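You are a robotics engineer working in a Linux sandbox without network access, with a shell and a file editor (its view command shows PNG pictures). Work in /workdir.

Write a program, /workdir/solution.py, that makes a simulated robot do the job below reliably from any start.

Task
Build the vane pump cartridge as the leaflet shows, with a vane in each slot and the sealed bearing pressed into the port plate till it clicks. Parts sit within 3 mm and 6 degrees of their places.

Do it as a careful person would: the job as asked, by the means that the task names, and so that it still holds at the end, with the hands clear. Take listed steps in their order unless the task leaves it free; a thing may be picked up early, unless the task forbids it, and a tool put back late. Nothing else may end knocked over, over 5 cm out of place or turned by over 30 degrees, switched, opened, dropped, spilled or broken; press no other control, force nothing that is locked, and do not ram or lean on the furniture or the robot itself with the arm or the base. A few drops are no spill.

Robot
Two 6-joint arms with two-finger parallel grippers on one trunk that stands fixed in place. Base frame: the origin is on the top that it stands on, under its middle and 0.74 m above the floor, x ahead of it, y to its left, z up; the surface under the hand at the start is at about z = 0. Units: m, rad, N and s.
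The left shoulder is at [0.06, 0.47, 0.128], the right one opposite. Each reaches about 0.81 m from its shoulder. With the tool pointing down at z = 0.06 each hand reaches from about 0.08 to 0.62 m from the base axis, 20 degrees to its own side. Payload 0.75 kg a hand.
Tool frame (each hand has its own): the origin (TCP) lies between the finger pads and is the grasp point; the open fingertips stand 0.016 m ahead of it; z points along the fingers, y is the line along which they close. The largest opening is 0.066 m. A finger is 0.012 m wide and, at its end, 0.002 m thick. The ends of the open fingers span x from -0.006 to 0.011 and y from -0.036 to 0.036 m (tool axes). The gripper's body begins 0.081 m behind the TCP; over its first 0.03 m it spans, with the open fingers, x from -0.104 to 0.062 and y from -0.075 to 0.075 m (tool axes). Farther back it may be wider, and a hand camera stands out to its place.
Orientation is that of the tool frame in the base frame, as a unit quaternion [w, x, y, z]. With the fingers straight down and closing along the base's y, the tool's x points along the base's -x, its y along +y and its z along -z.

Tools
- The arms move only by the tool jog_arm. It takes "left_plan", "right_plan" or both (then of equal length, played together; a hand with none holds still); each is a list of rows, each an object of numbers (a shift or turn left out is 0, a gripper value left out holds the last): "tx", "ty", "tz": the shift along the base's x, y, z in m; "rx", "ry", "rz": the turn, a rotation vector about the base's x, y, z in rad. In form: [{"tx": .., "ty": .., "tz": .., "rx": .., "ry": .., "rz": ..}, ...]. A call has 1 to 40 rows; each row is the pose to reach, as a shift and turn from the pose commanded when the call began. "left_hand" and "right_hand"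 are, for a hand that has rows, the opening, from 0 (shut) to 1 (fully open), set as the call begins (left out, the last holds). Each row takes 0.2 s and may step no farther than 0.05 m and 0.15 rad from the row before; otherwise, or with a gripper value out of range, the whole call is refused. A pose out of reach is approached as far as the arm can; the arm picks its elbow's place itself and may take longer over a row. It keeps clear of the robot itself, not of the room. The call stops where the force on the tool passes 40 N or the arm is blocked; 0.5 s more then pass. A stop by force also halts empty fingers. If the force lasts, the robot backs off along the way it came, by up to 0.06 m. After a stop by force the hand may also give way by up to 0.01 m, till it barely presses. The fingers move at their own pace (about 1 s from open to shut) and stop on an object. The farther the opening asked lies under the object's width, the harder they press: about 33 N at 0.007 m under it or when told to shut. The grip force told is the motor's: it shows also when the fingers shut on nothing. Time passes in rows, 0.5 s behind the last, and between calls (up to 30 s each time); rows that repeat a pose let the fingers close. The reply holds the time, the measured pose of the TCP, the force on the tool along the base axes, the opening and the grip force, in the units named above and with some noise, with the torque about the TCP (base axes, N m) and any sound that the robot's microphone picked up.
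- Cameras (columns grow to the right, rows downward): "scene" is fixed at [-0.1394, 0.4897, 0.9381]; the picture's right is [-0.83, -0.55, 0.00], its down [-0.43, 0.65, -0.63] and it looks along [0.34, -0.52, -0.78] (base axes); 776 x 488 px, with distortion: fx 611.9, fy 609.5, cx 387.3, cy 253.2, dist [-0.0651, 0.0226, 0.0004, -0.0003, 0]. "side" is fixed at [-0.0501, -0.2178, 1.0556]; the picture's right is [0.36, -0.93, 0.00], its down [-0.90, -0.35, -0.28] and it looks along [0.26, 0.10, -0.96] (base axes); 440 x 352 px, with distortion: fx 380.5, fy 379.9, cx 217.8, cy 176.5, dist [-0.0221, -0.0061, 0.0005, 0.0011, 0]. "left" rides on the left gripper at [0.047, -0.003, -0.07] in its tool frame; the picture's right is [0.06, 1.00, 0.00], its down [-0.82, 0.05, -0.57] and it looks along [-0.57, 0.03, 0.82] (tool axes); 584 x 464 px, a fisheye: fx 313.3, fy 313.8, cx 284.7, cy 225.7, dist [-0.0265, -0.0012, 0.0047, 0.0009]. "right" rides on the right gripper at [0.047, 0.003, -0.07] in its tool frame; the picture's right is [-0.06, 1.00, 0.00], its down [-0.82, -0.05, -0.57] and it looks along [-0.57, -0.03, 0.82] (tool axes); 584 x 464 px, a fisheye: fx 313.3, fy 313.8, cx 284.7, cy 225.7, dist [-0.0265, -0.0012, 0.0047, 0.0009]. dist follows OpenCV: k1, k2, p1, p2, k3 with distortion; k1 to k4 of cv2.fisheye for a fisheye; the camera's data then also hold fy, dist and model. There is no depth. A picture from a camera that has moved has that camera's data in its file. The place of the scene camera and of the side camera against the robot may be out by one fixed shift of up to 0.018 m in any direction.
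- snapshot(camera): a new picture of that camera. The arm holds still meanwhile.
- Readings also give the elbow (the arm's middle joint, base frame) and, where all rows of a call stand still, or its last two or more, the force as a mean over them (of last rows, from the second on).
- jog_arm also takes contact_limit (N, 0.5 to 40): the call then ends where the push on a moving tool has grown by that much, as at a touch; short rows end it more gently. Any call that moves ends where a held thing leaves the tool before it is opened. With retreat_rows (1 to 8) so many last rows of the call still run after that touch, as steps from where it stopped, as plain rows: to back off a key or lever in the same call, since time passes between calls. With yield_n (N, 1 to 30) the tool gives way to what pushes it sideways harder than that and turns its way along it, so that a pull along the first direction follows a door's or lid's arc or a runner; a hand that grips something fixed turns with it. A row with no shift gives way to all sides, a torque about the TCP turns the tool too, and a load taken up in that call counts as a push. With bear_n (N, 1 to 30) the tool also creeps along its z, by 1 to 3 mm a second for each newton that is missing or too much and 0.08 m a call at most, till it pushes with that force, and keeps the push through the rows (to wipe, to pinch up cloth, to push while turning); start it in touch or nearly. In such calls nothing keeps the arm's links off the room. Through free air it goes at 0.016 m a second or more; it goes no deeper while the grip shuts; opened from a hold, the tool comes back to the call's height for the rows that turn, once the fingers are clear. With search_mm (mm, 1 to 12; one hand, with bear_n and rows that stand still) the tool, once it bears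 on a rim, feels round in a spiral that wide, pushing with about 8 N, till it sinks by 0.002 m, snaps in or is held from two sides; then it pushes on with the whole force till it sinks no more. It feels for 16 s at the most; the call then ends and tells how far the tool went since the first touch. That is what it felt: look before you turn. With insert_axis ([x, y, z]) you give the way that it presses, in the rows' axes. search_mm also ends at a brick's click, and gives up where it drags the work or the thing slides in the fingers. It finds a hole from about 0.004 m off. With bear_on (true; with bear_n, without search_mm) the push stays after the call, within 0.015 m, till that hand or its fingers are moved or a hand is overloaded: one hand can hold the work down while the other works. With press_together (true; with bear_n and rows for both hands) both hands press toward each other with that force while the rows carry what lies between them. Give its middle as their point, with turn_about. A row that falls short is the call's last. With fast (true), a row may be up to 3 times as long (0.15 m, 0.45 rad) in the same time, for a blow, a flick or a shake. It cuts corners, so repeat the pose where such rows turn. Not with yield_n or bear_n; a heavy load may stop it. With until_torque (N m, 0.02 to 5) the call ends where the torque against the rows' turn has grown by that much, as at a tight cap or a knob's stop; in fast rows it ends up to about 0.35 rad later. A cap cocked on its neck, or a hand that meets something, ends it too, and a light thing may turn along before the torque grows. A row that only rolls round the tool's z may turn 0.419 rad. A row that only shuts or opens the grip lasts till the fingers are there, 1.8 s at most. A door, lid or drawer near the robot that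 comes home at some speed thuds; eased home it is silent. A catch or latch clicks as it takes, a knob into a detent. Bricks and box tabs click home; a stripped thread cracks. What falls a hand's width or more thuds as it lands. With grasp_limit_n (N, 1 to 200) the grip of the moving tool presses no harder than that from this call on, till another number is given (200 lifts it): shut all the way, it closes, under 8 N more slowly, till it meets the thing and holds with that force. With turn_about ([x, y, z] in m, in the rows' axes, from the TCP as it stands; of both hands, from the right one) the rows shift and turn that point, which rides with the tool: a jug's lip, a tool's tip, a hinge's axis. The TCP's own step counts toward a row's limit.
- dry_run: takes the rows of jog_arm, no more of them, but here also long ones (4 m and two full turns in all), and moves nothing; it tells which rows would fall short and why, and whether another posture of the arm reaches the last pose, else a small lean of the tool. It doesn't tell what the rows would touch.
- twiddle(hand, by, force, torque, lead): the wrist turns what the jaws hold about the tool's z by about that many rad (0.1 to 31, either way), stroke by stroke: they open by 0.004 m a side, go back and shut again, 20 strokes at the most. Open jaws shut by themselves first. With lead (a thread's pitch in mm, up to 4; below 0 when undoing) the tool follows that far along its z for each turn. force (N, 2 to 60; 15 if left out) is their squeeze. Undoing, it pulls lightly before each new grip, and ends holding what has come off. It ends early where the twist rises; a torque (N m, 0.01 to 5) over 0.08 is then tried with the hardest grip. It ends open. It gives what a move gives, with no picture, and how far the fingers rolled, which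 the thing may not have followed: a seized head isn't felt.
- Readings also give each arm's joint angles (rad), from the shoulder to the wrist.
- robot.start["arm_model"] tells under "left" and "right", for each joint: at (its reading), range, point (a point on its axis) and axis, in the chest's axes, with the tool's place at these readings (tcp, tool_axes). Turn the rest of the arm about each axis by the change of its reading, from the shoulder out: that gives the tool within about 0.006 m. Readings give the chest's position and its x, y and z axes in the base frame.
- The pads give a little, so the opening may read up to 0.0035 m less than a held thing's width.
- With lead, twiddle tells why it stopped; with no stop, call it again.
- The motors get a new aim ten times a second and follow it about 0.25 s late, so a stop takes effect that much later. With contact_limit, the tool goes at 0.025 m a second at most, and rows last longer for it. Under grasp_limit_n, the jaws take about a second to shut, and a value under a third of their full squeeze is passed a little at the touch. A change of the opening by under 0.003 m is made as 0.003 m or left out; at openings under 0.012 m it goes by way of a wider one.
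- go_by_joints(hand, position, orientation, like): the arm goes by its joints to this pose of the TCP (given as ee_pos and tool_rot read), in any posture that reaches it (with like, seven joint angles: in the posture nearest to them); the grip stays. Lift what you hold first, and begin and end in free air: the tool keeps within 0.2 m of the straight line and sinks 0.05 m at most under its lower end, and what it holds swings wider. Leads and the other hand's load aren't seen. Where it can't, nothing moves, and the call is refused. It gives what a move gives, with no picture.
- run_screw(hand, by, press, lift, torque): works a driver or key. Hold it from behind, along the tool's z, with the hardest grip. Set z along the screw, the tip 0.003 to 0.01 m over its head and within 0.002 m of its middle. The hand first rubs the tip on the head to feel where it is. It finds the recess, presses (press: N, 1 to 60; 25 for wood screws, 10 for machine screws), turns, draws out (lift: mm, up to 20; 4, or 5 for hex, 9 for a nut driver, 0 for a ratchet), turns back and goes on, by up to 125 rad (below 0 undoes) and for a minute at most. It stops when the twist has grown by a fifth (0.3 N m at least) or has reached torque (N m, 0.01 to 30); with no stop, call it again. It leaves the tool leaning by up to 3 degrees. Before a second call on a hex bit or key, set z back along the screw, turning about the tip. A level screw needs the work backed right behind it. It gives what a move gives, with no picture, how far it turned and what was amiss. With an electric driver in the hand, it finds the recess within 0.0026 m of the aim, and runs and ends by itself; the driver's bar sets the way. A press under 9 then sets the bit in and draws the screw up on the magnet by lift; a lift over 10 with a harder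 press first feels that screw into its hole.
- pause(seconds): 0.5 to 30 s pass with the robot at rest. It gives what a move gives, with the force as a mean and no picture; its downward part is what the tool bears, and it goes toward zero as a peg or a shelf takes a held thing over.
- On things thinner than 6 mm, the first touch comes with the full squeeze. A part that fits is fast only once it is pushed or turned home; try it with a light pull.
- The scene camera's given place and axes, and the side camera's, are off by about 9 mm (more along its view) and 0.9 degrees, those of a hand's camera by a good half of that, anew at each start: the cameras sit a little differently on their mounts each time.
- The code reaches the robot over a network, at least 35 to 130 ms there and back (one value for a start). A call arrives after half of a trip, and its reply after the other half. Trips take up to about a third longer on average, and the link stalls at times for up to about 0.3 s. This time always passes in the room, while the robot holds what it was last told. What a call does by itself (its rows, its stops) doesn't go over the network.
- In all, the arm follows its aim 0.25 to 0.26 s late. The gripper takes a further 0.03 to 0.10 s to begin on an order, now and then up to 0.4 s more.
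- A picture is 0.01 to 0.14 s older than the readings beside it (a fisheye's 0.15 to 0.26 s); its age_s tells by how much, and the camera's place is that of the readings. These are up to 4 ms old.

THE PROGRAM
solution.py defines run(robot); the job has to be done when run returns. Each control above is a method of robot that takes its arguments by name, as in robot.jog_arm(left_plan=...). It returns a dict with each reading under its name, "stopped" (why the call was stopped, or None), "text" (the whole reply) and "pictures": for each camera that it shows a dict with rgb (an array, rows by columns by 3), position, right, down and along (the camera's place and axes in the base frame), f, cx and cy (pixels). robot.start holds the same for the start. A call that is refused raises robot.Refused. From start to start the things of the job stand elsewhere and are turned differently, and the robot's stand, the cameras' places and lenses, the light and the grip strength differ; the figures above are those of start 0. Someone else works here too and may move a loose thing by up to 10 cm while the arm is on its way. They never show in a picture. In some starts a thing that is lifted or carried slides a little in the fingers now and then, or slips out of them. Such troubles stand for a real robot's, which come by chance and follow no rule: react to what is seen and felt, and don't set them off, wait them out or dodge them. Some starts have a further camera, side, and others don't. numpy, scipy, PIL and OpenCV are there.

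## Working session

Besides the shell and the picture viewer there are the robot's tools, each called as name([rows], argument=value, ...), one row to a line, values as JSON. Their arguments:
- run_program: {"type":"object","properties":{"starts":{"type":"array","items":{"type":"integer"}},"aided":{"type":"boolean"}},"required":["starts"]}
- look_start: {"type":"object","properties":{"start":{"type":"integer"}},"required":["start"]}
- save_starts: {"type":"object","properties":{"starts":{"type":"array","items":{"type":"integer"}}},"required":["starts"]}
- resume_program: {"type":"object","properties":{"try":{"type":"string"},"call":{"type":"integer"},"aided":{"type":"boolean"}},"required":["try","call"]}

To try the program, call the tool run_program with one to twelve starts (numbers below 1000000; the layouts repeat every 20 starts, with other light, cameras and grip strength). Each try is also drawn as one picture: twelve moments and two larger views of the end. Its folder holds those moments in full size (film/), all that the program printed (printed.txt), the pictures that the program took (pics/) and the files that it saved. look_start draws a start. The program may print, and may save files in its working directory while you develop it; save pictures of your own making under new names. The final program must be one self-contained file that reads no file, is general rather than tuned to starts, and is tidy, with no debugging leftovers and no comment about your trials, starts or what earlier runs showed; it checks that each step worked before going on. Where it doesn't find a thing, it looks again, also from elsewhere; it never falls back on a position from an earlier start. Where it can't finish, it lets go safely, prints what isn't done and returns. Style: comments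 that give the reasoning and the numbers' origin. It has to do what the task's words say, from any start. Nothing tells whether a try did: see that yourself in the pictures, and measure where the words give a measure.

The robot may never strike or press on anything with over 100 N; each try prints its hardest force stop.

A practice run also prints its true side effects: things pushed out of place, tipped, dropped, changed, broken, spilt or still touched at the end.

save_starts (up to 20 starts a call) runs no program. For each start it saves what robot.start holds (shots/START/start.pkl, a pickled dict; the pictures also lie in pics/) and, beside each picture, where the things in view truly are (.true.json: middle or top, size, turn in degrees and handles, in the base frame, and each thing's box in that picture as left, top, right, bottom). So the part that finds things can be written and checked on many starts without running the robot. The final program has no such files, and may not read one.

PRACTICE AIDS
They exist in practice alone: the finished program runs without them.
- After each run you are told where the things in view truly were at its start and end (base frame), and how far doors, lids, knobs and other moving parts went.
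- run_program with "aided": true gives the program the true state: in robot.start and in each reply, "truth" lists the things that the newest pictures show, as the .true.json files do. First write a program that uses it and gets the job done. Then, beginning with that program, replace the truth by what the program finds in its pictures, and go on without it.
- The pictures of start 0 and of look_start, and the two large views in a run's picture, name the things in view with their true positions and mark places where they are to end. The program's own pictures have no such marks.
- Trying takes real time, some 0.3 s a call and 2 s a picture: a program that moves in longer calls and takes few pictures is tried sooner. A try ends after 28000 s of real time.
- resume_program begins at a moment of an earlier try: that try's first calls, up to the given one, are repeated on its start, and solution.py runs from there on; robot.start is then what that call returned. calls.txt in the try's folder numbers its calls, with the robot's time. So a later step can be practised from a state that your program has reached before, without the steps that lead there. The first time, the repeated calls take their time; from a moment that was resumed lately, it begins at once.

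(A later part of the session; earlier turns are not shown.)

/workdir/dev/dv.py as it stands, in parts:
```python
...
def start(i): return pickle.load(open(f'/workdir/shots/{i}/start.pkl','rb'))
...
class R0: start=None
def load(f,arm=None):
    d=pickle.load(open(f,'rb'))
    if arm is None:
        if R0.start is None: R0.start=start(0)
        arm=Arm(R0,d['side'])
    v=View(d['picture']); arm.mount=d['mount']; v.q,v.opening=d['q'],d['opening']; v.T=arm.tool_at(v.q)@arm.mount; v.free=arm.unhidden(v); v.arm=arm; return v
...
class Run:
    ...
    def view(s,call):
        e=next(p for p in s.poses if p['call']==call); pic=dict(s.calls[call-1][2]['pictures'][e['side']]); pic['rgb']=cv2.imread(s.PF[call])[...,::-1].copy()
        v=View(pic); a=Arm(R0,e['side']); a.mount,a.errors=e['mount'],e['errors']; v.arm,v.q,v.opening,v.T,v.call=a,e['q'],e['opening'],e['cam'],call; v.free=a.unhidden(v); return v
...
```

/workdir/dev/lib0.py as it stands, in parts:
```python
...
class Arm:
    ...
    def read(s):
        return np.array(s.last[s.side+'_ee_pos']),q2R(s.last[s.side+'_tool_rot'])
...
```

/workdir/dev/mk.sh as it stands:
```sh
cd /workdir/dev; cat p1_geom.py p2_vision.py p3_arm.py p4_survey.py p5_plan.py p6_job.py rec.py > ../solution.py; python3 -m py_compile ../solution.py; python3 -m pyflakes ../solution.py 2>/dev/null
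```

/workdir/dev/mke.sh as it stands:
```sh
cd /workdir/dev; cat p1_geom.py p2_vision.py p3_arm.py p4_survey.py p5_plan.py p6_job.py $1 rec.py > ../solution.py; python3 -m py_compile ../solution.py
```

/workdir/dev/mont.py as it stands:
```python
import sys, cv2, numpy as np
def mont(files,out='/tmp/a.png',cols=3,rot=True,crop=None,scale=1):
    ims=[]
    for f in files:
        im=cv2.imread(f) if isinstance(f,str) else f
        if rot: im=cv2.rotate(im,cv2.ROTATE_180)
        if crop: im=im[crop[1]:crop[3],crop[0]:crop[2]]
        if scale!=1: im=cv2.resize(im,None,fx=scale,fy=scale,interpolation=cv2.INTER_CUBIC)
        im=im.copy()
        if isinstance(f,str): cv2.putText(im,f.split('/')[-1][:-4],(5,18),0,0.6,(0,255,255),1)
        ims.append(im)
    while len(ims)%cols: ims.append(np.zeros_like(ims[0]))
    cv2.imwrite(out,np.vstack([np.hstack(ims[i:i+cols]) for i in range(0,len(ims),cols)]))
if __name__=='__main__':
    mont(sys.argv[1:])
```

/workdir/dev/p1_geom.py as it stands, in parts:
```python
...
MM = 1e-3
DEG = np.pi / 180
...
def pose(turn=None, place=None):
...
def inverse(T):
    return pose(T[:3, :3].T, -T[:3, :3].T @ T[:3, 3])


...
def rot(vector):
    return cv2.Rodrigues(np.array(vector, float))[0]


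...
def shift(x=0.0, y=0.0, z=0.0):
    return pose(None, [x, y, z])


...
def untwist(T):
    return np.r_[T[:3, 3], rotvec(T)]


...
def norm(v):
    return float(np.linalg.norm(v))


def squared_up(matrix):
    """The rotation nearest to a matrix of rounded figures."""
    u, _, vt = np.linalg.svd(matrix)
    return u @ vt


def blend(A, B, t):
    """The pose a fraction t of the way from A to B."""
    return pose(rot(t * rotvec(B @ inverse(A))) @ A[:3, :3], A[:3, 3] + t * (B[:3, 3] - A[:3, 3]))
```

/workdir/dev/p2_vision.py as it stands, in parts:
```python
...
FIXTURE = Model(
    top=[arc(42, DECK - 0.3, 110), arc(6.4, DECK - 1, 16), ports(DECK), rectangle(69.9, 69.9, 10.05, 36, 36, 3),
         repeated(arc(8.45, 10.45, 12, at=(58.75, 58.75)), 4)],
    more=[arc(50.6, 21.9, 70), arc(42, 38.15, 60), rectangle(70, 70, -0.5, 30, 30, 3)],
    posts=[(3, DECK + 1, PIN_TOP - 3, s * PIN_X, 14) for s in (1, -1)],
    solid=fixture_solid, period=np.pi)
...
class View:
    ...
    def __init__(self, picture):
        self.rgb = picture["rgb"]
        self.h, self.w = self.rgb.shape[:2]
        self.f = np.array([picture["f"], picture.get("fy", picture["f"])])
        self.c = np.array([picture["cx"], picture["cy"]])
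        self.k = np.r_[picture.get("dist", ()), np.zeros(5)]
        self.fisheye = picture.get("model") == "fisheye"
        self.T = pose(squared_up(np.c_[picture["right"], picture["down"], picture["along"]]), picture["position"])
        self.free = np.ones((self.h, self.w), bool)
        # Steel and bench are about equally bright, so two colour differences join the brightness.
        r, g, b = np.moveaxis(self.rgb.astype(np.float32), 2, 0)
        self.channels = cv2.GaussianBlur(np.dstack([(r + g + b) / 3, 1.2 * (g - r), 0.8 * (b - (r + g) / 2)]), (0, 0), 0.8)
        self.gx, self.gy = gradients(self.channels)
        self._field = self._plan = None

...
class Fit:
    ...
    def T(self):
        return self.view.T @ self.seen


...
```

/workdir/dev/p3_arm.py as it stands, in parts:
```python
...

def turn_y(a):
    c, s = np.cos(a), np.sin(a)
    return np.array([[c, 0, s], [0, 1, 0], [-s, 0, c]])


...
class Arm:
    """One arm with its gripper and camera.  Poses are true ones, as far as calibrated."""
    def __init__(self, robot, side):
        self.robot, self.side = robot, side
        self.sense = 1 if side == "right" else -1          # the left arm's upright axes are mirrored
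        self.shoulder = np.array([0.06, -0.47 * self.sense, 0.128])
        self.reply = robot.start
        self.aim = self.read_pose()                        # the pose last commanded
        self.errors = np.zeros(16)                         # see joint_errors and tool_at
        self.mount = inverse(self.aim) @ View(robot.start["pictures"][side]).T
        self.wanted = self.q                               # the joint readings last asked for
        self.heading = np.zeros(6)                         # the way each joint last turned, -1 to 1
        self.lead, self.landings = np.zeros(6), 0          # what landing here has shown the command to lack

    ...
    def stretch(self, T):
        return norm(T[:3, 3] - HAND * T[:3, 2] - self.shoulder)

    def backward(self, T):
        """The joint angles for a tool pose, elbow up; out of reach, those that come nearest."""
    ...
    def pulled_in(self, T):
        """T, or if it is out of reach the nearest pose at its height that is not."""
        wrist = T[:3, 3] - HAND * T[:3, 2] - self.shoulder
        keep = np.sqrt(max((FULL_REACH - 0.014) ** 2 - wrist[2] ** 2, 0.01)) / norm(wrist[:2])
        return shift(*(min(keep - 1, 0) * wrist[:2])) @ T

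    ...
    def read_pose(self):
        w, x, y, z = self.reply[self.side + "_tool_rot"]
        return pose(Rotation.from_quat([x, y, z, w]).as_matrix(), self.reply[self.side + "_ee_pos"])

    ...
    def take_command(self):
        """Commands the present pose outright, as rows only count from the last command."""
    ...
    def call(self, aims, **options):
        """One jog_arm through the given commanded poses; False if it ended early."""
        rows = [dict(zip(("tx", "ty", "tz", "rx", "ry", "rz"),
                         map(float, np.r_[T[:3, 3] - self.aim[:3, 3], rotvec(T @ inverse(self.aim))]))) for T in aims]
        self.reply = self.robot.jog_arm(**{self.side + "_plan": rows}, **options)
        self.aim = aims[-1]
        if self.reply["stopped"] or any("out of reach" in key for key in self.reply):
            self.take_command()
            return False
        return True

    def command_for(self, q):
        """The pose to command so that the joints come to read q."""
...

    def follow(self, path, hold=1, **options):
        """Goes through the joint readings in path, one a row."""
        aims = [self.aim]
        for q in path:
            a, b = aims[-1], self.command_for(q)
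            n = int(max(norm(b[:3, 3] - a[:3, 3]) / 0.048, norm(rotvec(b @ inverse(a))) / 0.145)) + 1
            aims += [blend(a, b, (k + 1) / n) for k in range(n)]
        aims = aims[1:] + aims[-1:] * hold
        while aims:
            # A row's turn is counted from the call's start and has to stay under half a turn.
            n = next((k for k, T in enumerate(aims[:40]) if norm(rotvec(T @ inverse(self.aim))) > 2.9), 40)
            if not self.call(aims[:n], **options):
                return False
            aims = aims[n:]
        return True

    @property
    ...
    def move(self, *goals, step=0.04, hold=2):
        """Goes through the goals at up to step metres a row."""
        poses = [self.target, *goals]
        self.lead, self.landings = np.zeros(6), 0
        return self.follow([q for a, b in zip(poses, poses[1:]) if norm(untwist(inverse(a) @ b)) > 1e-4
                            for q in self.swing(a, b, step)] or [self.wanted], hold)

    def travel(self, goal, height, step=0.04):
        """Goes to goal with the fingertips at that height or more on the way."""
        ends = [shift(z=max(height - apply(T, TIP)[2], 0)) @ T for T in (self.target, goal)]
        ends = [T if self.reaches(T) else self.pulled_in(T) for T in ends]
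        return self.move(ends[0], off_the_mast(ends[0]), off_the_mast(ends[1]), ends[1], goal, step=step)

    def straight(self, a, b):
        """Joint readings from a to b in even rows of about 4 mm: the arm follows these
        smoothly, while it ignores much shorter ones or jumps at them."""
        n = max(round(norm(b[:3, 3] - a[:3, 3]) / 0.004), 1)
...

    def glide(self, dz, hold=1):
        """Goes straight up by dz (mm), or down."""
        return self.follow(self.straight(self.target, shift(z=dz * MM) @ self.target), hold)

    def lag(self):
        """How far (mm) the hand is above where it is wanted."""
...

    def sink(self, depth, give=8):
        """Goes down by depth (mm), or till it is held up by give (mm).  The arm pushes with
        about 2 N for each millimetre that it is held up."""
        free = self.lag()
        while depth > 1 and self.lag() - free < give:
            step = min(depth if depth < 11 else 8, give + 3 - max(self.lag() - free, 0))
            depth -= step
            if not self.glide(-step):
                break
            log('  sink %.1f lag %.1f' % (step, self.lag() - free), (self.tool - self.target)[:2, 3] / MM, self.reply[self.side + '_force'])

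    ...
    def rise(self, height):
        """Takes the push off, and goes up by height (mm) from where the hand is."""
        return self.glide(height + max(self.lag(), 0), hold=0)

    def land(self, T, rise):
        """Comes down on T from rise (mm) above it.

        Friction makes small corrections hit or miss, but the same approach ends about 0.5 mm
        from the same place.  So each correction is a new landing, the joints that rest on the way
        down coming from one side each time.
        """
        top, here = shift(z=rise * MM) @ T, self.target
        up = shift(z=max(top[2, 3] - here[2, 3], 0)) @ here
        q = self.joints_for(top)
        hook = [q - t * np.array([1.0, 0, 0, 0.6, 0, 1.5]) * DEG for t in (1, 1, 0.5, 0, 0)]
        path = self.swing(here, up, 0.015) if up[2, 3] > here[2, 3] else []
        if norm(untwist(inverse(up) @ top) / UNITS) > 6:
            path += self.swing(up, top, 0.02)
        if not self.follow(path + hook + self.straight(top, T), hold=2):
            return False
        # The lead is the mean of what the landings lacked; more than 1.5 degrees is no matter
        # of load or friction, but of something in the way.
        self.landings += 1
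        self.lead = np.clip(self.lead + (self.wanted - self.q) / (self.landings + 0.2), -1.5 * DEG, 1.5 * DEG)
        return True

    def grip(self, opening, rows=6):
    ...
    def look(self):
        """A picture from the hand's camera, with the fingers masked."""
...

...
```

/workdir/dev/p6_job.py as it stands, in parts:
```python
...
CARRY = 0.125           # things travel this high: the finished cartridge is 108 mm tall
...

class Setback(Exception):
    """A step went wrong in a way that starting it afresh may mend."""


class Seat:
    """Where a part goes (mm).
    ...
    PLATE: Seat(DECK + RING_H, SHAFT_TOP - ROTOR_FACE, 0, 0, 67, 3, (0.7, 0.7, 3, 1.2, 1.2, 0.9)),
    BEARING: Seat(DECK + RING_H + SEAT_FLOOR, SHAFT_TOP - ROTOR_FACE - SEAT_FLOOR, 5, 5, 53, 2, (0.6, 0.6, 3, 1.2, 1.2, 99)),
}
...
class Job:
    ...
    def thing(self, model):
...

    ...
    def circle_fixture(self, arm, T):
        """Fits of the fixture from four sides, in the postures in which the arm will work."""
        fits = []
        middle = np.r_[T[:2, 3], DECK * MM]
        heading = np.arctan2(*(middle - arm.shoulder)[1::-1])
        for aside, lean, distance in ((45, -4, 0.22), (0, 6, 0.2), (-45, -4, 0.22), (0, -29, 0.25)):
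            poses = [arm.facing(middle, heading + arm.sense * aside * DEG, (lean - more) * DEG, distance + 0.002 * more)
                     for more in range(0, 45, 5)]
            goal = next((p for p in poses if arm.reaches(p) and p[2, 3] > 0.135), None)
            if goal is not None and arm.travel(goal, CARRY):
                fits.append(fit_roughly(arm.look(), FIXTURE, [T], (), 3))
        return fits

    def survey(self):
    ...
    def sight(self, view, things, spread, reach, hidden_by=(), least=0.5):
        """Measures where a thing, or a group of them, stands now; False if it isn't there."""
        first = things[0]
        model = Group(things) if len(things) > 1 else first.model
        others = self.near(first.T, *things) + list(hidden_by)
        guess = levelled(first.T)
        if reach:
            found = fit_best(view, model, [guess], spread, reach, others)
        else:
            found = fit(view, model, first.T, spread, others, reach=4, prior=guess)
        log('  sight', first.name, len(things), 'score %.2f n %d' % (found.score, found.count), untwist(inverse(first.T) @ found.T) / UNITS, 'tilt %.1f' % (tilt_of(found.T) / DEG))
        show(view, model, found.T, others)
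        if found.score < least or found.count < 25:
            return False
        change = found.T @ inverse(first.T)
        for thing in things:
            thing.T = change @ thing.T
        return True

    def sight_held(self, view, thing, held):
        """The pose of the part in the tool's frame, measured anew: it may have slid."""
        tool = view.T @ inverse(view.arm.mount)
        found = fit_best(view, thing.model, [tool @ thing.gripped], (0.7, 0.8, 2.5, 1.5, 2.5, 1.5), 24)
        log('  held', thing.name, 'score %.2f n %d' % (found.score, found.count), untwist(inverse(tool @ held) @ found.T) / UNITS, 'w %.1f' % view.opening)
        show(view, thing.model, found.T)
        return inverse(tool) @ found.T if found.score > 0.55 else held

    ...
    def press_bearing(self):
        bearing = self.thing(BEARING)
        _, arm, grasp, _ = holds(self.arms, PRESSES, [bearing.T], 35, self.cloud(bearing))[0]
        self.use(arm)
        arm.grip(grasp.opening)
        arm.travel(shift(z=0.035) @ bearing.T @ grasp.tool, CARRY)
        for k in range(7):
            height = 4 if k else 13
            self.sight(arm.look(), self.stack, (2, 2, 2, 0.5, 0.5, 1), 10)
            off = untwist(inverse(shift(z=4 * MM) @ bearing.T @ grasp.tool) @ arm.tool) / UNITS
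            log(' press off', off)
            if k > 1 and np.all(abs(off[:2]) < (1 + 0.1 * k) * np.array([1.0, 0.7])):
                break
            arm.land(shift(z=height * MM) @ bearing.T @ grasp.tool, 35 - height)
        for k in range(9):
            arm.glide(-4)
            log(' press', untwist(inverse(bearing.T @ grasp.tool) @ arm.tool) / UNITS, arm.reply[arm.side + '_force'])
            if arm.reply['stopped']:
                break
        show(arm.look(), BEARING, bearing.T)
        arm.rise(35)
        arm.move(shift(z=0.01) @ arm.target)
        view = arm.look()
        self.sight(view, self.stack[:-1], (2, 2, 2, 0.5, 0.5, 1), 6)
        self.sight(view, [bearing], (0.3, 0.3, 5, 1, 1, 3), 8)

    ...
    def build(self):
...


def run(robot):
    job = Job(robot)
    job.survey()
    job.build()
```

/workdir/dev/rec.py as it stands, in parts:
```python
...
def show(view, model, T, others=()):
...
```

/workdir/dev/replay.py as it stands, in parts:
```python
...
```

View /workdir/runs/017_start0/film.png

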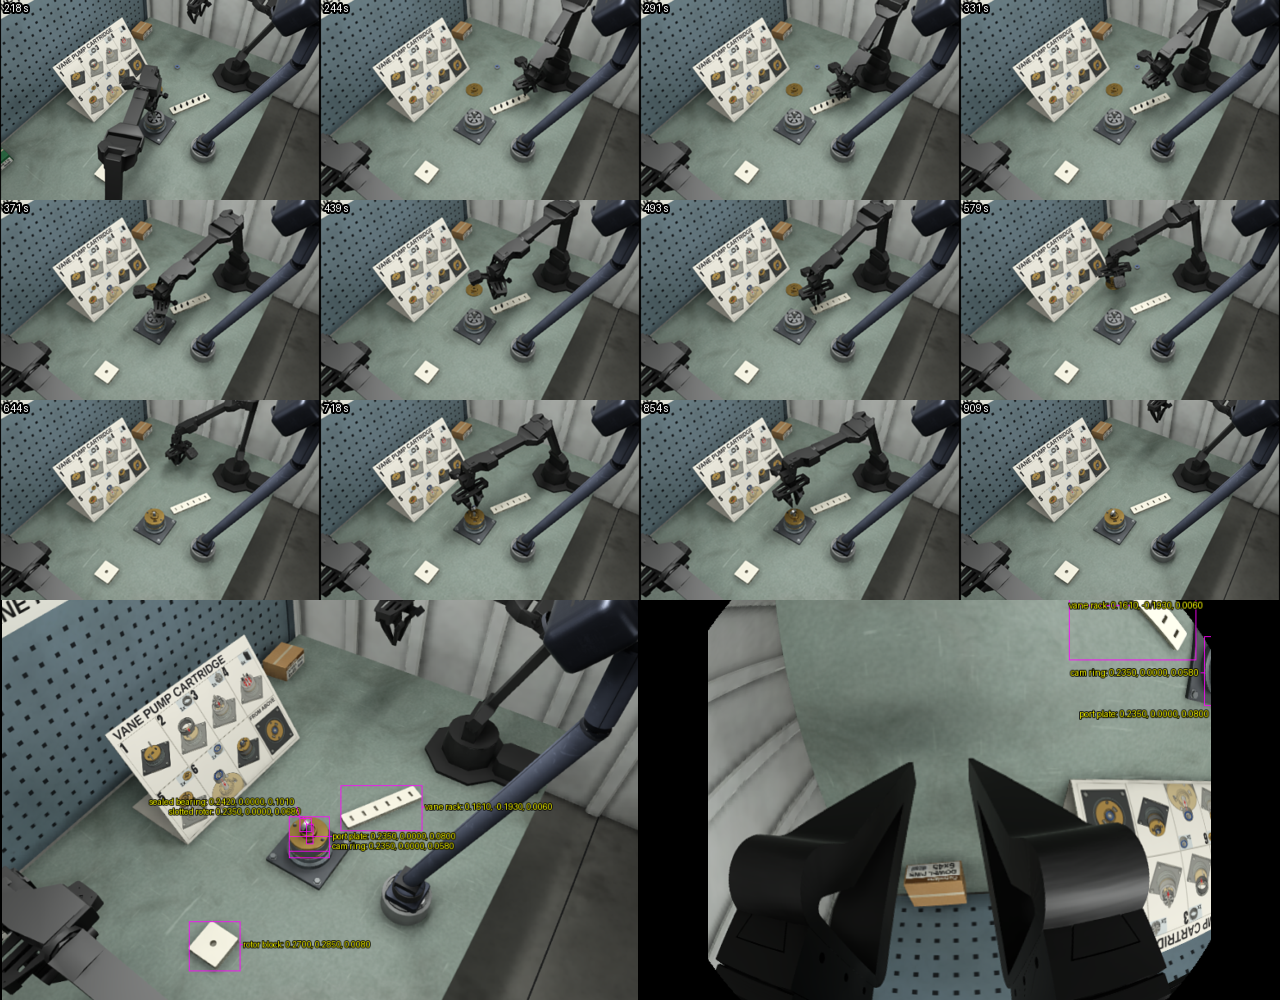

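```bash
cd /workdir/dev; cat > t32.py <<'EOF'
from dv import *
import sys
from replay import *
d=glob.glob(f'/workdir/runs/{sys.argv[1]}*')[0]; lo,hi=int(sys.argv[2]),int(sys.argv[3])
R0.start=start(0); A={s:Arm(R0,s) for s in ('left','right')}
st,calls=pickle.load(open(d+'/rec.pkl','rb')); aim={}
if len(sys.argv)>4:
    S=pickle.load(open(sys.argv[4],'rb')); aim={s:S['arms'][s]['aim'] for s in A}
for k,(n,kw,r) in enumerate(calls):
    if n=='go_by_joints':
        w,x,y,z=kw['orientation']; aim[kw['hand']]=pose(Rotation.from_quat([x,y,z,w]).as_matrix(),kw['position'])
    if n=='jog_arm':
        s='left' if 'left_plan' in kw else 'right'
        rows=[pose(rot([p['rx'],p['ry'],p['rz']])@aim[s][:3,:3],aim[s][:3,3]+[p['tx'],p['ty'],p['tz']]) for p in kw[s+'_plan']]; aim[s]=rows[-1]
        a=A[s]; a.reply=r
        if lo<=k+1<=hi: print(k+1,len(rows),'%.1f'%r['clock'],'cmd',np.round(a.backward(aim[s])/DEG),'c-r',(a.backward(aim[s])-a.q)/DEG,(aim[s]-a.read_pose())[:3,3]/MM,'str %.3f'%max(a.stretch(T) for T in rows),'q4min %.0f'%min(a.backward(T)[4]/DEG for T in rows))
EOF
python3 t32.py 017 128 175 ../runs/015_start0/state_99.pkl; sed -n '/^\[133\] ===/,/^\[169\]/p' ../runs/017_start0/log.txt | grep "off" | cut -c1-100
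```

```text
128 3 478.3 cmd [ 75.  32.  68.  -7.  81. 106.] c-r [ 0.1  -0.4  -0.24 -0.19 -0.    0.18] [0.18 1.37 4.81] str 0.535 q4min 81
130 6 480.3 cmd [ 75.  32.  68.  -7.  81. 106.] c-r [ 0.08 -0.39 -0.36 -0.19  0.1   0.14] [0.38 1.47 5.31] str 0.534 q4min 81
131 8 482.5 cmd [ 75.  30.  63.  -7.  87. 105.] c-r [ 0.12 -1.81 -1.48 -0.02  0.53 -0.63] [ 0.07  3.81 23.5 ] str 0.546 q4min 82
132 3 483.6 cmd [ 75.  30.  60.  -7.  89. 104.] c-r [ 0.18 -1.78 -1.52  0.16  0.37 -0.24] [-1.08  4.01 23.44] str 0.551 q4min 89
134 6 485.6 cmd [ 75.  30.  60.  -7.  89. 104.] c-r [ 0.2  -1.67 -1.59  0.04  0.44 -0.21] [-0.88  4.01 22.84] str 0.551 q4min 89
135 10 488.2 cmd [66.  3. 99.  3. 76. 98.] c-r [-0.48 -1.33 -0.11  0.32 -0.18 -0.51] [ 2.09 -0.33  9.24] str 0.552 q4min 76
137 19 492.7 cmd [ 66.  10. 109.   3.  60.  99.] c-r [ 0.14 -0.32 -0.09  0.   -0.2   0.15] [-0.18  1.79  2.46] str 0.433 q4min 60
139 21 497.6 cmd [ 66.  13. 111.   3.  56.  98.] c-r [ 0.09 -0.18 -0.04  0.25 -0.13  0.07] [-0.79  1.42  1.39] str 0.408 q4min 56
141 7 500.0 cmd [ 66.  13. 111.   3.  56.  98.] c-r [ 0.07 -0.18 -0.12 -0.03 -0.08  0.06] [0.21 1.32 1.69] str 0.390 q4min 56
142 6 501.8 cmd [ 66.   9. 108.   3.  61.  98.] c-r [ 0.12 -1.56 -0.77  0.03 -0.3  -0.08] [ 2.09  6.99 13.8 ] str 0.401 q4min 57
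143 6 503.5 cmd [ 66.   7. 105.   3.  66.  99.] c-r [ 0.18 -1.23 -1.1   0.12  0.08 -0.18] [ 1.1   6.49 13.37] str 0.412 q4min 62
145 17 507.6 cmd [ 69.  33.  52.   4.  93. 158.] c-r [-0.22 -0.59 -0.84 -0.01 -0.17  0.37] [2.93 1.9  9.73] str 0.568 q4min 69
147 16 511.6 cmd [ 69.  33.  61.   5.  85. 159.] c-r [ 0.25 -0.5  -0.26  0.06  0.11  0.44] [-2.11  1.45  5.9 ] str 0.561 q4min 85
149 20 516.3 cmd [ 67.  33.  60.   7.  85. 157.] c-r [ 0.32 -0.67 -0.01 -0.04 -0.09  0.22] [-2.47  1.3   6.11] str 0.567 q4min 85
151 20 521.0 cmd [ 67.  33.  61.   7.  84. 157.] c-r [ 0.13 -0.22 -0.55  0.29  0.24 -0.08] [-1.53  1.96  5.02] str 0.566 q4min 84
153 20 525.8 cmd [ 68.  33.  61.   7.  84. 157.] c-r [ 0.13 -0.41 -0.27 -0.07  0.09  0.28] [-0.64  0.99  5.13] str 0.566 q4min 84
155 20 530.5 cmd [ 67.  33.  61.   7.  84. 157.] c-r [ 0.06 -0.42 -0.19  0.07  0.08  0.03] [-0.53  0.74  4.83] str 0.565 q4min 84
157 20 535.3 cmd [ 67.  33.  61.   7.  84. 157.] c-r [ 0.13 -0.54 -0.05 -0.11 -0.35  0.19] [-0.18  1.57  5.11] str 0.565 q4min 84
159 20 540.0 cmd [ 67.  33.  61.   7.  84. 157.] c-r [ 0.09 -0.46 -0.2  -0.08 -0.34  0.35] [0.31 2.01 5.25] str 0.565 q4min 84
161 3 541.3 cmd [ 67.  33.  62.   7.  83. 157.] c-r [ 0.03 -0.51 -0.16 -0.01 -0.17 -0.08] [0.32 1.27 5.43] str 0.548 q4min 83
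162 3 542.5 cmd [ 67.  33.  64.   7.  81. 156.] c-r [ 0.01 -0.66 -0.05 -0.13 -0.08 -0.17] [0.61 0.53 6.22] str 0.545 q4min 81
163 3 543.6 cmd [ 67.  34.  65.   7.  80. 156.] c-r [ 0.03 -0.35  0.13 -0.15 -0.33 -0.29] [0.51 0.58 2.41] str 0.543 q4min 80
164 3 544.8 cmd [ 67.  34.  66.   7.  79. 156.] c-r [-0.01 -0.09 -0.13 -0.19 -0.09 -0.08] [1.01 0.54 1.41] str 0.540 q4min 79
166 6 546.8 cmd [ 67.  34.  66.   7.  79. 156.] c-r [-0.04 -0.3  -0.25 -0.02  0.06 -0.11] [0.81 0.84 4.01] str 0.539 q4min 79
167 8 549.0 cmd [ 67.  32.  60.   7.  84. 157.] c-r [-0.02 -2.17 -0.87  0.12  0.03  0.12] [ 0.94  2.89 24.45] str 0.551 q4min 79
168 3 550.1 cmd [ 67.  31.  58.   7.  87. 158.] c-r [ 0.04 -1.94 -1.18  0.07  0.21 -0.  ] [ 0.5   2.75 23.91] str 0.556 q4min 87
170 6 552.7 cmd [ 67.  31.  58.   7.  87. 158.] c-r [ 0.02 -1.84 -1.01  0.16  0.16  0.12] [ 0.2   2.45 22.21] str 0.556 q4min 87
171 33 559.9 cmd [ 55.  20.  75.  -1.  91. -18.] c-r [-0.37 -1.7   0.06  0.02 -0.27 -0.58] [ 2.21 -1.74 12.57] str 0.559 q4min 88
172 16 563.6 cmd [ 51.  11.  88.  -8.  80. -84.] c-r [-0.31 -1.48 -0.07  0.01 -0.14 -0.1 ] [ 1.68 -1.49 11.09] str 0.511 q4min 80
174 20 568.3 cmd [ 49.  19.  99.  -9.  62. -83.] c-r [ 0.16 -0.33  0.07 -0.49 -0.32  0.56] [1.07 0.87 2.29] str 0.473 q4min 62
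[138]  pick off [  0.28  -0.31 -23.26   0.09   0.12   0.23]
[140]  pick off [-0.1   0.33 -0.78 -0.25 -0.16  0.16]
[148]  seat off [-2.12 -6.47  8.7   1.88 -1.01 -2.31]
[150]  seat off [-1.82 -8.64 16.7   4.6  -1.56 -2.02]
[152]  seat off [-2.19 -7.36 17.67  4.05 -1.96 -2.06]
[154]  seat off [-1.03 -6.42 17.16  4.31 -1.85 -1.73]
[156]  seat off [-0.98 -6.58 17.67  4.27 -1.97 -1.81]
[158]  seat off [-1.93 -6.41 18.44  4.55 -1.74 -1.82]
[160]  seat off [-2.5  -7.07 17.4   4.93 -1.59 -1.77]
```

```bash
cd /workdir/dev; python3 -c "
import pickle,numpy as np,glob
for k in (0,27,52,81,106,133,169):
    f='../runs/017_start0/state_%d.pkl'%(k+99); S=pickle.load(open(f,'rb'))
    print(k,max(abs(t['T'][:3,:3]@t['T'][:3,:3].T-np.eye(3)).max() for t in S['things'].values()))
"
python3 - <<'EOF'
s=open('p6_job.py').read()
s=s.replace("            thing.T = change @ thing.T\n","            thing.T = rigid(change @ thing.T)\n")
s=s.replace("return inverse(tool) @ found.T if found.score > 0.55 else held","return rigid(inverse(tool) @ found.T) if found.score > 0.55 else held")
open('p6_job.py','w').write(s)
s=open('p1_geom.py').read()
a=s.index("def squared_up"); b=s.index("def blend")
s=s[:a]+'''def rigid(T):
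    """T without the skew that rounding leaves, which would grow as poses are chained."""
    u, _, vt = np.linalg.svd(T[:3, :3])
    return pose(u @ vt, T[:3, 3])


'''+s[b:]
open('p1_geom.py','w').write(s)
s=open('p2_vision.py').read()
s=s.replace('''pose(squared_up(np.c_[picture["right"], picture["down"], picture["along"]]), picture["position"])''','''rigid(pose(np.c_[picture["right"], picture["down"], picture["along"]], picture["position"]))''')
open('p2_vision.py','w').write(s)
EOF
grep -n squared_up p*.py; python3 see.py 017 27,106,133,169,207,222,226,241 1.6 100 4 raw
```

```text
0 4.979350265443827e-12
27 1.031910557003357e-09
52 4.083794791220896e-08
81 1.1153715612222115e-05
106 0.00033118430205658633
133 0.027444394949258877
169 0.423999035741647Traceback (most recent call last):
  File "/workdir/dev/see.py", line 8, in <module>
    PF=picfiles(d)
  File "/workdir/dev/replay.py", line 6, in picfiles
    assert len(fs)==len(ks),(len(fs),len(ks))
           ^^^^^^^^^^^^^^^^
AssertionError: (128, 127)
```

View /tmp/a.png

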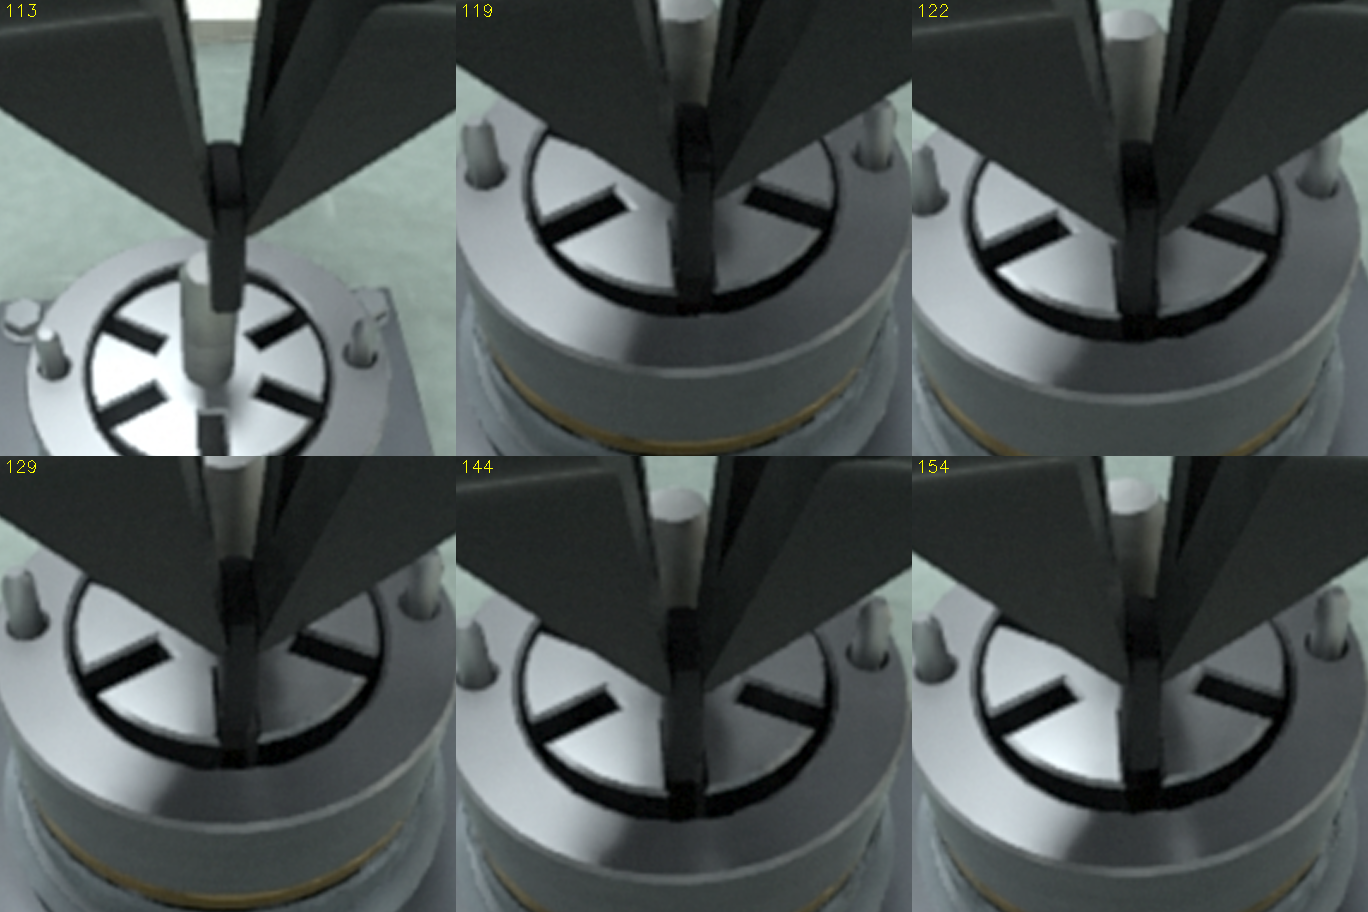

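```bash
cd /workdir/dev; head -2 ../runs/017_start0/calls.txt; tail -1 ../runs/017_start0/calls.txt; ls ../runs/017_start0/pics | head -4; sed -i 's/    assert len(fs)==len(ks),(len(fs),len(ks))/    fs=fs[len(fs)-len(ks):]/' replay.py; echo /workdir/runs/017_start0/state_205.pkl > resume.txt; sh mk.sh;  python3 see.py 017 27,106,133,169,208,222,226,241 1.6 100 4 raw
```

```text
1 0.8 s go_by_joints
2 2.8 s jog_arm
445 909.5 s jog_arm
121_left.json
121_left.png
126_right.json
126_right.png
```

View /tmp/a.png

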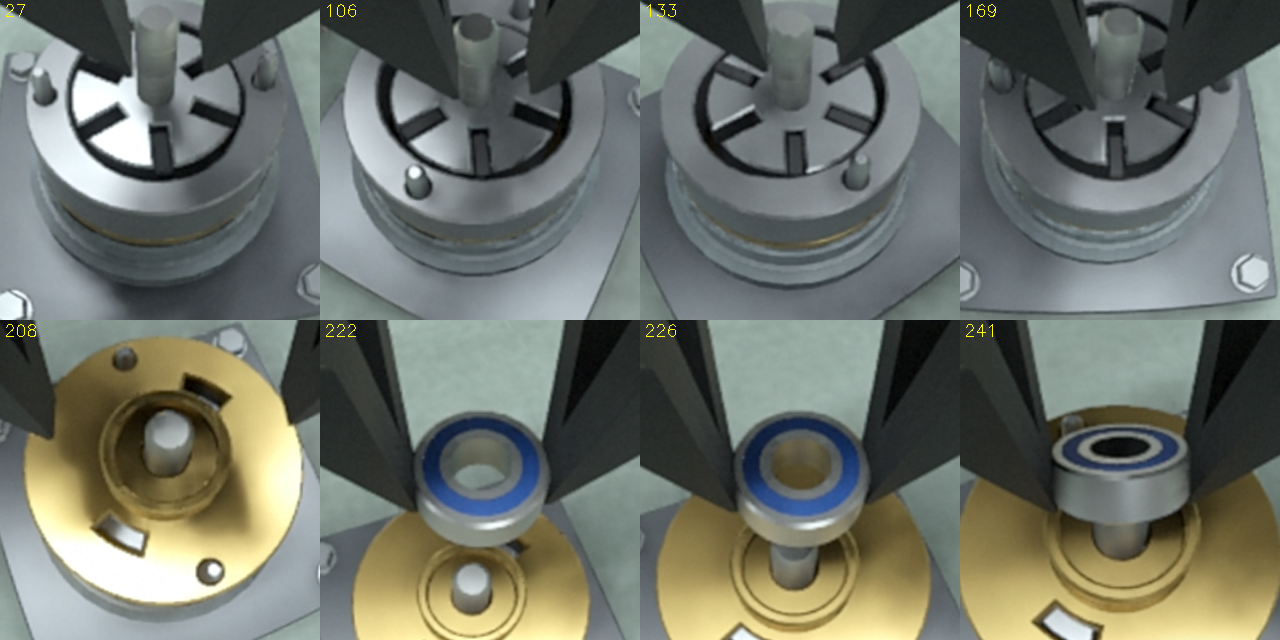

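resume_program(try="017_start0", call=205)

```text
start 0: the program ran to its end; ended at 708 s after 144 calls; force stops 0; side effects: none; picture: runs/018_start0/film.png
truly, at the start (base frame, m): cam ring middle [0.161, 0.188, 0.012], turned 87.0 degrees; slotted rotor middle [0.391, 0.188, 0.036], turned 44.0 degrees; carbon vane middle [0.204, -0.12, 0.016], turned -30.0 degrees; carbon vane middle [0.188, -0.148, 0.016], turned -30.0 degrees; carbon vane middle [0.172, -0.175, 0.016], turned -30.0 degrees; carbon vane middle [0.156, -0.203, 0.016], turned -30.0 degrees; carbon vane middle [0.14, -0.231, 0.016], turned -30.0 degrees; carbon vane middle [0.124, -0.258, 0.016], turned -30.0 degrees; port plate middle [0.358, -0.176, 0.01], turned 64.0 degrees; sealed bearing middle [0.343, -0.375, 0.005], turned -66.0 degrees; rotor block middle [0.27, 0.285, 0.008], turned -90.0 degrees; vane rack middle [0.164, -0.189, 0.006], turned -120.0 degrees; vane sets carton middle [0.68, 0.51, 0.025], turned -94.0 degrees; leaflet middle [0.565, -0.081, 0.133], turned -92.0 degrees
truly, at the end (base frame, m): cam ring middle [0.235, 0.0, 0.058], turned -90.0 degrees; slotted rotor middle [0.235, 0.0, 0.068], turned -148.0 degrees; carbon vane middle [0.234, 0.022, 0.058], turned -88.0 degrees; carbon vane middle [0.216, 0.01, 0.058], turned -28.0 degrees; carbon vane middle [0.253, 0.012, 0.058], turned -150.0 degrees; carbon vane middle [0.217, -0.011, 0.058], turned 30.0 degrees; carbon vane middle [0.252, -0.009, 0.058], turned 152.0 degrees; port plate middle [0.235, 0.0, 0.08], turned 90.0 degrees; sealed bearing middle [0.235, 0.0, 0.09], turned 118.0 degrees; rotor block middle [0.27, 0.285, 0.008], turned -90.0 degrees; vane rack middle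 [0.161, -0.194, 0.006], turned -121.0 degrees
```

```bash
cd /workdir; grep "===\| at \|felt\|NOTE\|REFUSED\|seated\|seat off" runs/018_start0/log.txt | cut -c1-150 | head -24; sed -n '/=== direct bearing/,$p' runs/018_start0/log.txt | cut -c1-250 | tail -n +12; cd dev; python3 see.py 018 $(grep "sight bearing\|press \[" ../runs/018_start0/log.txt | tail -12 | sed -n '1p;$p' | sed 's/\].*//;s/\[//' | tr '\n' ',' | sed 's/,$//') 3 75 2
```

```text
[0] === direct vane right lean -10 cost 2.2
[18]  seat off [ 1.05  0.51 -1.37 -0.04 -0.3  -0.52]
[20]  seat off [ 0.15 -1.16  0.48  0.1  -0.04 -0.  ]
[22]  seat off [-0.43 -0.85  2.    0.06 -0.05 -0.3 ]
[24]  seat off [-0.51  0.9  -0.75  0.28  0.12 -0.17]
[26]  seat off [ 0.31  0.56  0.25 -0.19 -0.13  0.45]
[28]  at [-0.64 -0.68 13.65 -0.07  0.12  0.03]
[33]  seated [ 0.74  0.34  3.02 -0.24  0.47 -1.46]
[33] === direct vane right lean 0 cost 3.1
[48]  seat off [ 1.14 -0.72 -0.16  0.06 -0.09 -0.38]
[50]  seat off [-1.02  0.42  0.19 -0.   -0.02 -0.26]
[52]  seat off [ 0.16  0.51  0.65 -0.   -0.32 -0.15]
[54]  at [-0.03 -0.2  11.73  0.02  0.16 -0.2 ]
[59]  seated [ 0.1   0.17  0.24 -0.17  0.03  0.09]
[59] === direct port plate right lean 0 cost 0.0
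[75]  seat off [-0.11 -0.12 -1.71 -0.05  0.14 -0.69]
[77]  seat off [-0.46 -0.01 -2.8   0.34 -0.2  -0.28]
[82]  at [-0.55 -0.57  2.73 -0.37  0.23 -0.23]
[87]  seated [ 0.64 -0.37  1.89  0.2  -0.24 -1.55]
[87] === direct bearing right lean 0 cost 1.5
[106]  seat off [-0.88 -0.19  1.26 -0.51  0.16 -0.09]
[108]  seat off [-0.72  0.11 -1.48  0.06  0.02 -0.04]
[110]  seat off [ 0.54 -0.19  0.38  0.2  -0.09 -0.23]
[113]  at [ 0.39 -0.56  3.21  0.19  0.01 -0.29]
[104]   held bearing score 0.78 n 134 [-0.23 -0.03  0.32 -0.06  0.2   0.  ] w 26.6
[104]   sight fixture 10 score 0.78 n 524 [-0.08 -0.32  0.9   0.17  0.3  -0.05] tilt 0.6
[106]   held bearing score 0.88 n 133 [-0.13  0.01  0.18 -0.01  0.28  0.  ] w 26.6
[106]   sight fixture 10 score 0.72 n 478 [-0.1   0.26  0.41  0.2   0.17  0.01] tilt 0.4
[106]  seat off [-0.88 -0.19  1.26 -0.51  0.16 -0.09]
[108]   held bearing score 0.90 n 133 [-0.09 -0.02  0.06 -0.15  0.2  -0.  ] w 26.6
[108]   sight fixture 10 score 0.69 n 460 [ 0.41  0.19  0.24 -0.03 -0.01  0.01] tilt 0.4
[108]  seat off [-0.72  0.11 -1.48  0.06  0.02 -0.04]
[110]   held bearing score 0.88 n 133 [ 0.05  0.01 -0.02  0.05 -0.2  -0.  ] w 26.6
[110]   sight fixture 10 score 0.73 n 457 [ 0.15 -0.32  0.33 -0.33 -0.09  0.17] tilt 0.7
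[110]  seat off [ 0.54 -0.19  0.38  0.2  -0.09 -0.23]
[111]   sink 8.0 lag 1.1 [-0.14  0.78] [1.9, 2.6, 6.9]
[112]   sink 8.0 lag -1.3 [-0.31  0.3 ] [0.7, 1.6, 5.0]
[113]   sink 5.4 lag 0.2 [-0.44  0.47] [1.5, 2.2, 6.9]
[113]  at [ 0.39 -0.56  3.21  0.19  0.01 -0.29]
[118]   sight fixture 10 score 0.75 n 544 [-0.46 -0.03  0.37  0.11 -0.01 -0.46] tilt 0.6
[118]   sight bearing 1 score 0.78 n 152 [-0.4  -0.61 -2.92  0.61  0.25  0.  ] tilt 0.2
[118]  seated [ 0.09 -0.42  1.71  0.5   0.27  0.46]
[122]   sight fixture 11 score 0.71 n 651 [-0.61  0.27 -0.46  0.15 -0.31  0.55] tilt 0.7
[122]  press off [  0.46  -1.35 -31.51  -0.15  -0.28   0.59]
[124]   sight fixture 11 score 0.57 n 598 [-0.24  0.26 -0.72  0.51  0.38 -0.01] tilt 0.1
[124]  press off [  0.45  -0.24 -10.78  -0.23   0.87   0.2 ]
[126]   sight fixture 11 score 0.60 n 555 [ 0.44 -0.61  0.41 -0.08  0.38  0.19] tilt 0.3
[126]  press off [-1.42 -0.19  1.04  0.18  0.42  0.27]
[128]   sight fixture 11 score 0.55 n 551 [-0.26  0.17  0.55  0.13  0.07 -0.11] tilt 0.4
[128]  press off [ 0.01  1.06  0.63 -0.02  0.09 -0.3 ]
[130]   sight fixture 11 score 0.60 n 555 [-0.1   0.22  0.66 -0.01  0.13  0.02] tilt 0.5
[130]  press off [-1.13  0.03  0.17  0.13  0.06  0.08]
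[131]  press [-0.62  0.29 -0.43  0.13  0.07  0.05] [1.6, 1.6, 4.4]
[132]  press [-0.76  0.11  3.84  0.1  -0.04  0.13] [0.7, 1.3, 3.9]
[133]  press [-0.71  0.18  4.46  0.13  0.07  0.12] [1.8, 1.4, 9.6]
[134]  press [-0.76  0.44  4.62 -0.34  0.08  0.1 ] [3.0, 3.5, 14.5]
[135]  press [-0.76  0.43  4.72 -0.34  0.08  0.1 ] [0.3, 0.0, 17.4]
[136] NOTE jog_arm None [('heard', 'snap')]
[136]  press [-0.9   0.71  5.19 -0.89  0.23  0.08] [0.9, 0.2, 20.7]
[137]  press [-0.89  0.71  5.16 -1.14  0.18  0.06] [1.0, -1.0, 22.8]
[138]  press [-0.83  0.78  5.14 -1.48  0.27  0.05] [0.6, -2.2, 26.9]
[139]  press [-0.81  0.99  5.04 -1.7   0.32  0.04] [0.6, -2.3, 31.1]
[143]   sight fixture 10 score 0.75 n 506 [-0.03 -0.39 -0.94 -0.12 -0.97 -0.2 ] tilt 0.5
[143]   sight bearing 1 score 0.92 n 155 [-0.57 -0.52 -4.78  0.23 -1.68  0.  ] tilt 1.2
[144] cpu 8.518443208
```

View /tmp/a.png

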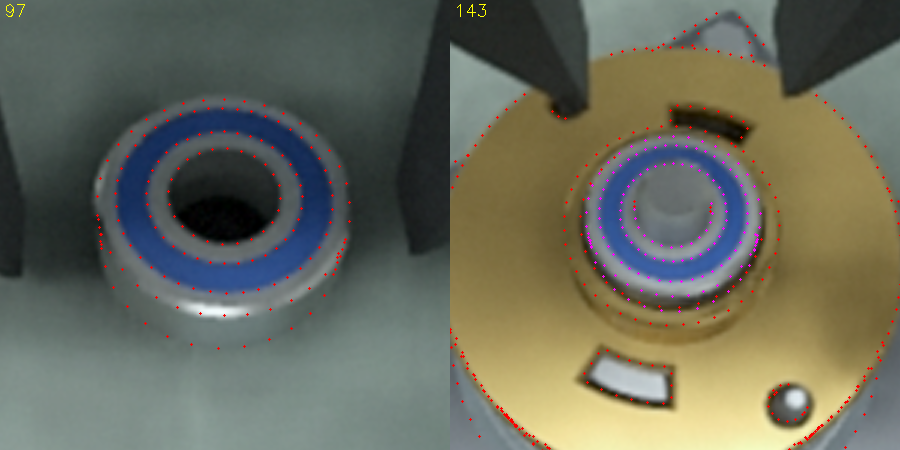

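```bash
cd /workdir/dev
python3 - <<'EOF'
s=open('p3_arm.py').read()
s=s.replace('''def turn_y(a):''','''class Setback(Exception):
    """A step went wrong in a way that starting it afresh may mend."""


def turn_y(a):''',1)
s=s.replace('''        self.aim = aims[-1]
        if self.reply["stopped"] or any("out of reach" in key for key in self.reply):
            self.take_command()
            return False
        return True
''','''        self.aim = aims[-1]
        self.heard += str(self.reply.get("heard", ""))
        stopped = self.reply["stopped"] or next((key for key in self.reply if "out of reach" in key), None)
        if stopped:
            self.take_command()
        return stopped
''').replace('''commanded poses; False if it ended early."""''','''commanded poses; tells why, if it ended early."""''')
s=s.replace('''        self.wanted = self.q                               # the joint''','''        self.heard = ""
        self.wanted = self.q                               # the joint''')
s=s.replace('''            if not self.call(aims[:n], **options):
                return False
            aims = aims[n:]
        return True
''','''            stopped = self.call(aims[:n])
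            if stopped:
                raise Setback(stopped)
            aims = aims[n:]
''').replace("def follow(self, path, hold=1, **options):","def follow(self, path, hold=1):")
s=s.replace("        return self.follow([q for a, b in zip(poses, poses[1:]) if norm(untwist(inverse(a) @ b)) > 1e-4\n                            for q in","        self.follow([q for a, b in zip(poses, poses[1:]) if norm(untwist(inverse(a) @ b)) > 1e-4\n                     for q in")
s=s.replace("        return self.move(ends[0]","        self.move(ends[0]").replace("        return self.follow(self.straight(self.target, shift(z=dz","        self.follow(self.straight(self.target, shift(z=dz")
s=s.replace('''            if not self.glide(-step):
                break
''','''            self.glide(-step)
''')
s=s.replace('''        return self.glide(height + max(self.lag(), 0), hold=0)
''','''        goal = shift(z=(height + max(self.lag(), 0)) * MM) @ self.target
        try:
            self.follow(self.straight(self.target, goal), hold=0)
        except Setback:             # coming off a thing that was pressed counts as losing it
            self.follow(self.straight(self.target, goal), hold=0)
''')
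s=s.replace('''        if not self.follow(path + hook + self.straight(top, T), hold=2):
            return False
''','''        self.follow(path + hook + self.straight(top, T), hold=2)
''').replace("-1.5 * DEG, 1.5 * DEG)\n        return True\n","-1.5 * DEG, 1.5 * DEG)\n")
open('p3_arm.py','w').write(s)
s=open('p6_job.py').read()
s=s.replace('''class Setback(Exception):
    """A step went wrong in a way that starting it afresh may mend."""


''','')
s=s.replace('''            if goal is not None and arm.travel(goal, CARRY):
''','''            if goal is not None:
                arm.travel(goal, CARRY)
''')
s=s.replace("SEAT_FLOOR, 5, 5, 53, 2,","SEAT_FLOOR, 4, 1, 53, 0,")
s=s.replace('''        tool = view.T @ inverse(view.arm.mount)
''','''        if view.opening < 1.5:
            raise Setback(f"the {thing.name} has slipped out")
        tool = view.T @ inverse(view.arm.mount)
''')
s=s.replace('''        for k in range(9):
            arm.glide(-4)
''','''        arm.heard = ""
        for k in range(12):
            arm.glide(-4)
''').replace('''            if arm.reply['stopped']:
                break
''','''            if arm.heard:
                break
''')
s=s.replace('''    job.survey()
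    job.build()
''','''    try:
        job.survey()
        job.build()
    except Setback as setback:
        print("SETBACK", setback)
        arm = job.busy
        arm.rise(30)
        for _ in range(2):
            arm.move(arm.pulled_in(shift(z=0.05) @ arm.target))
            show(arm.look(), FIXTURE, job.stack[0].T)
''')
open('p6_job.py','w').write(s)
EOF
rm -f resume.txt; sh mk.sh
```

```text
(no output)
```

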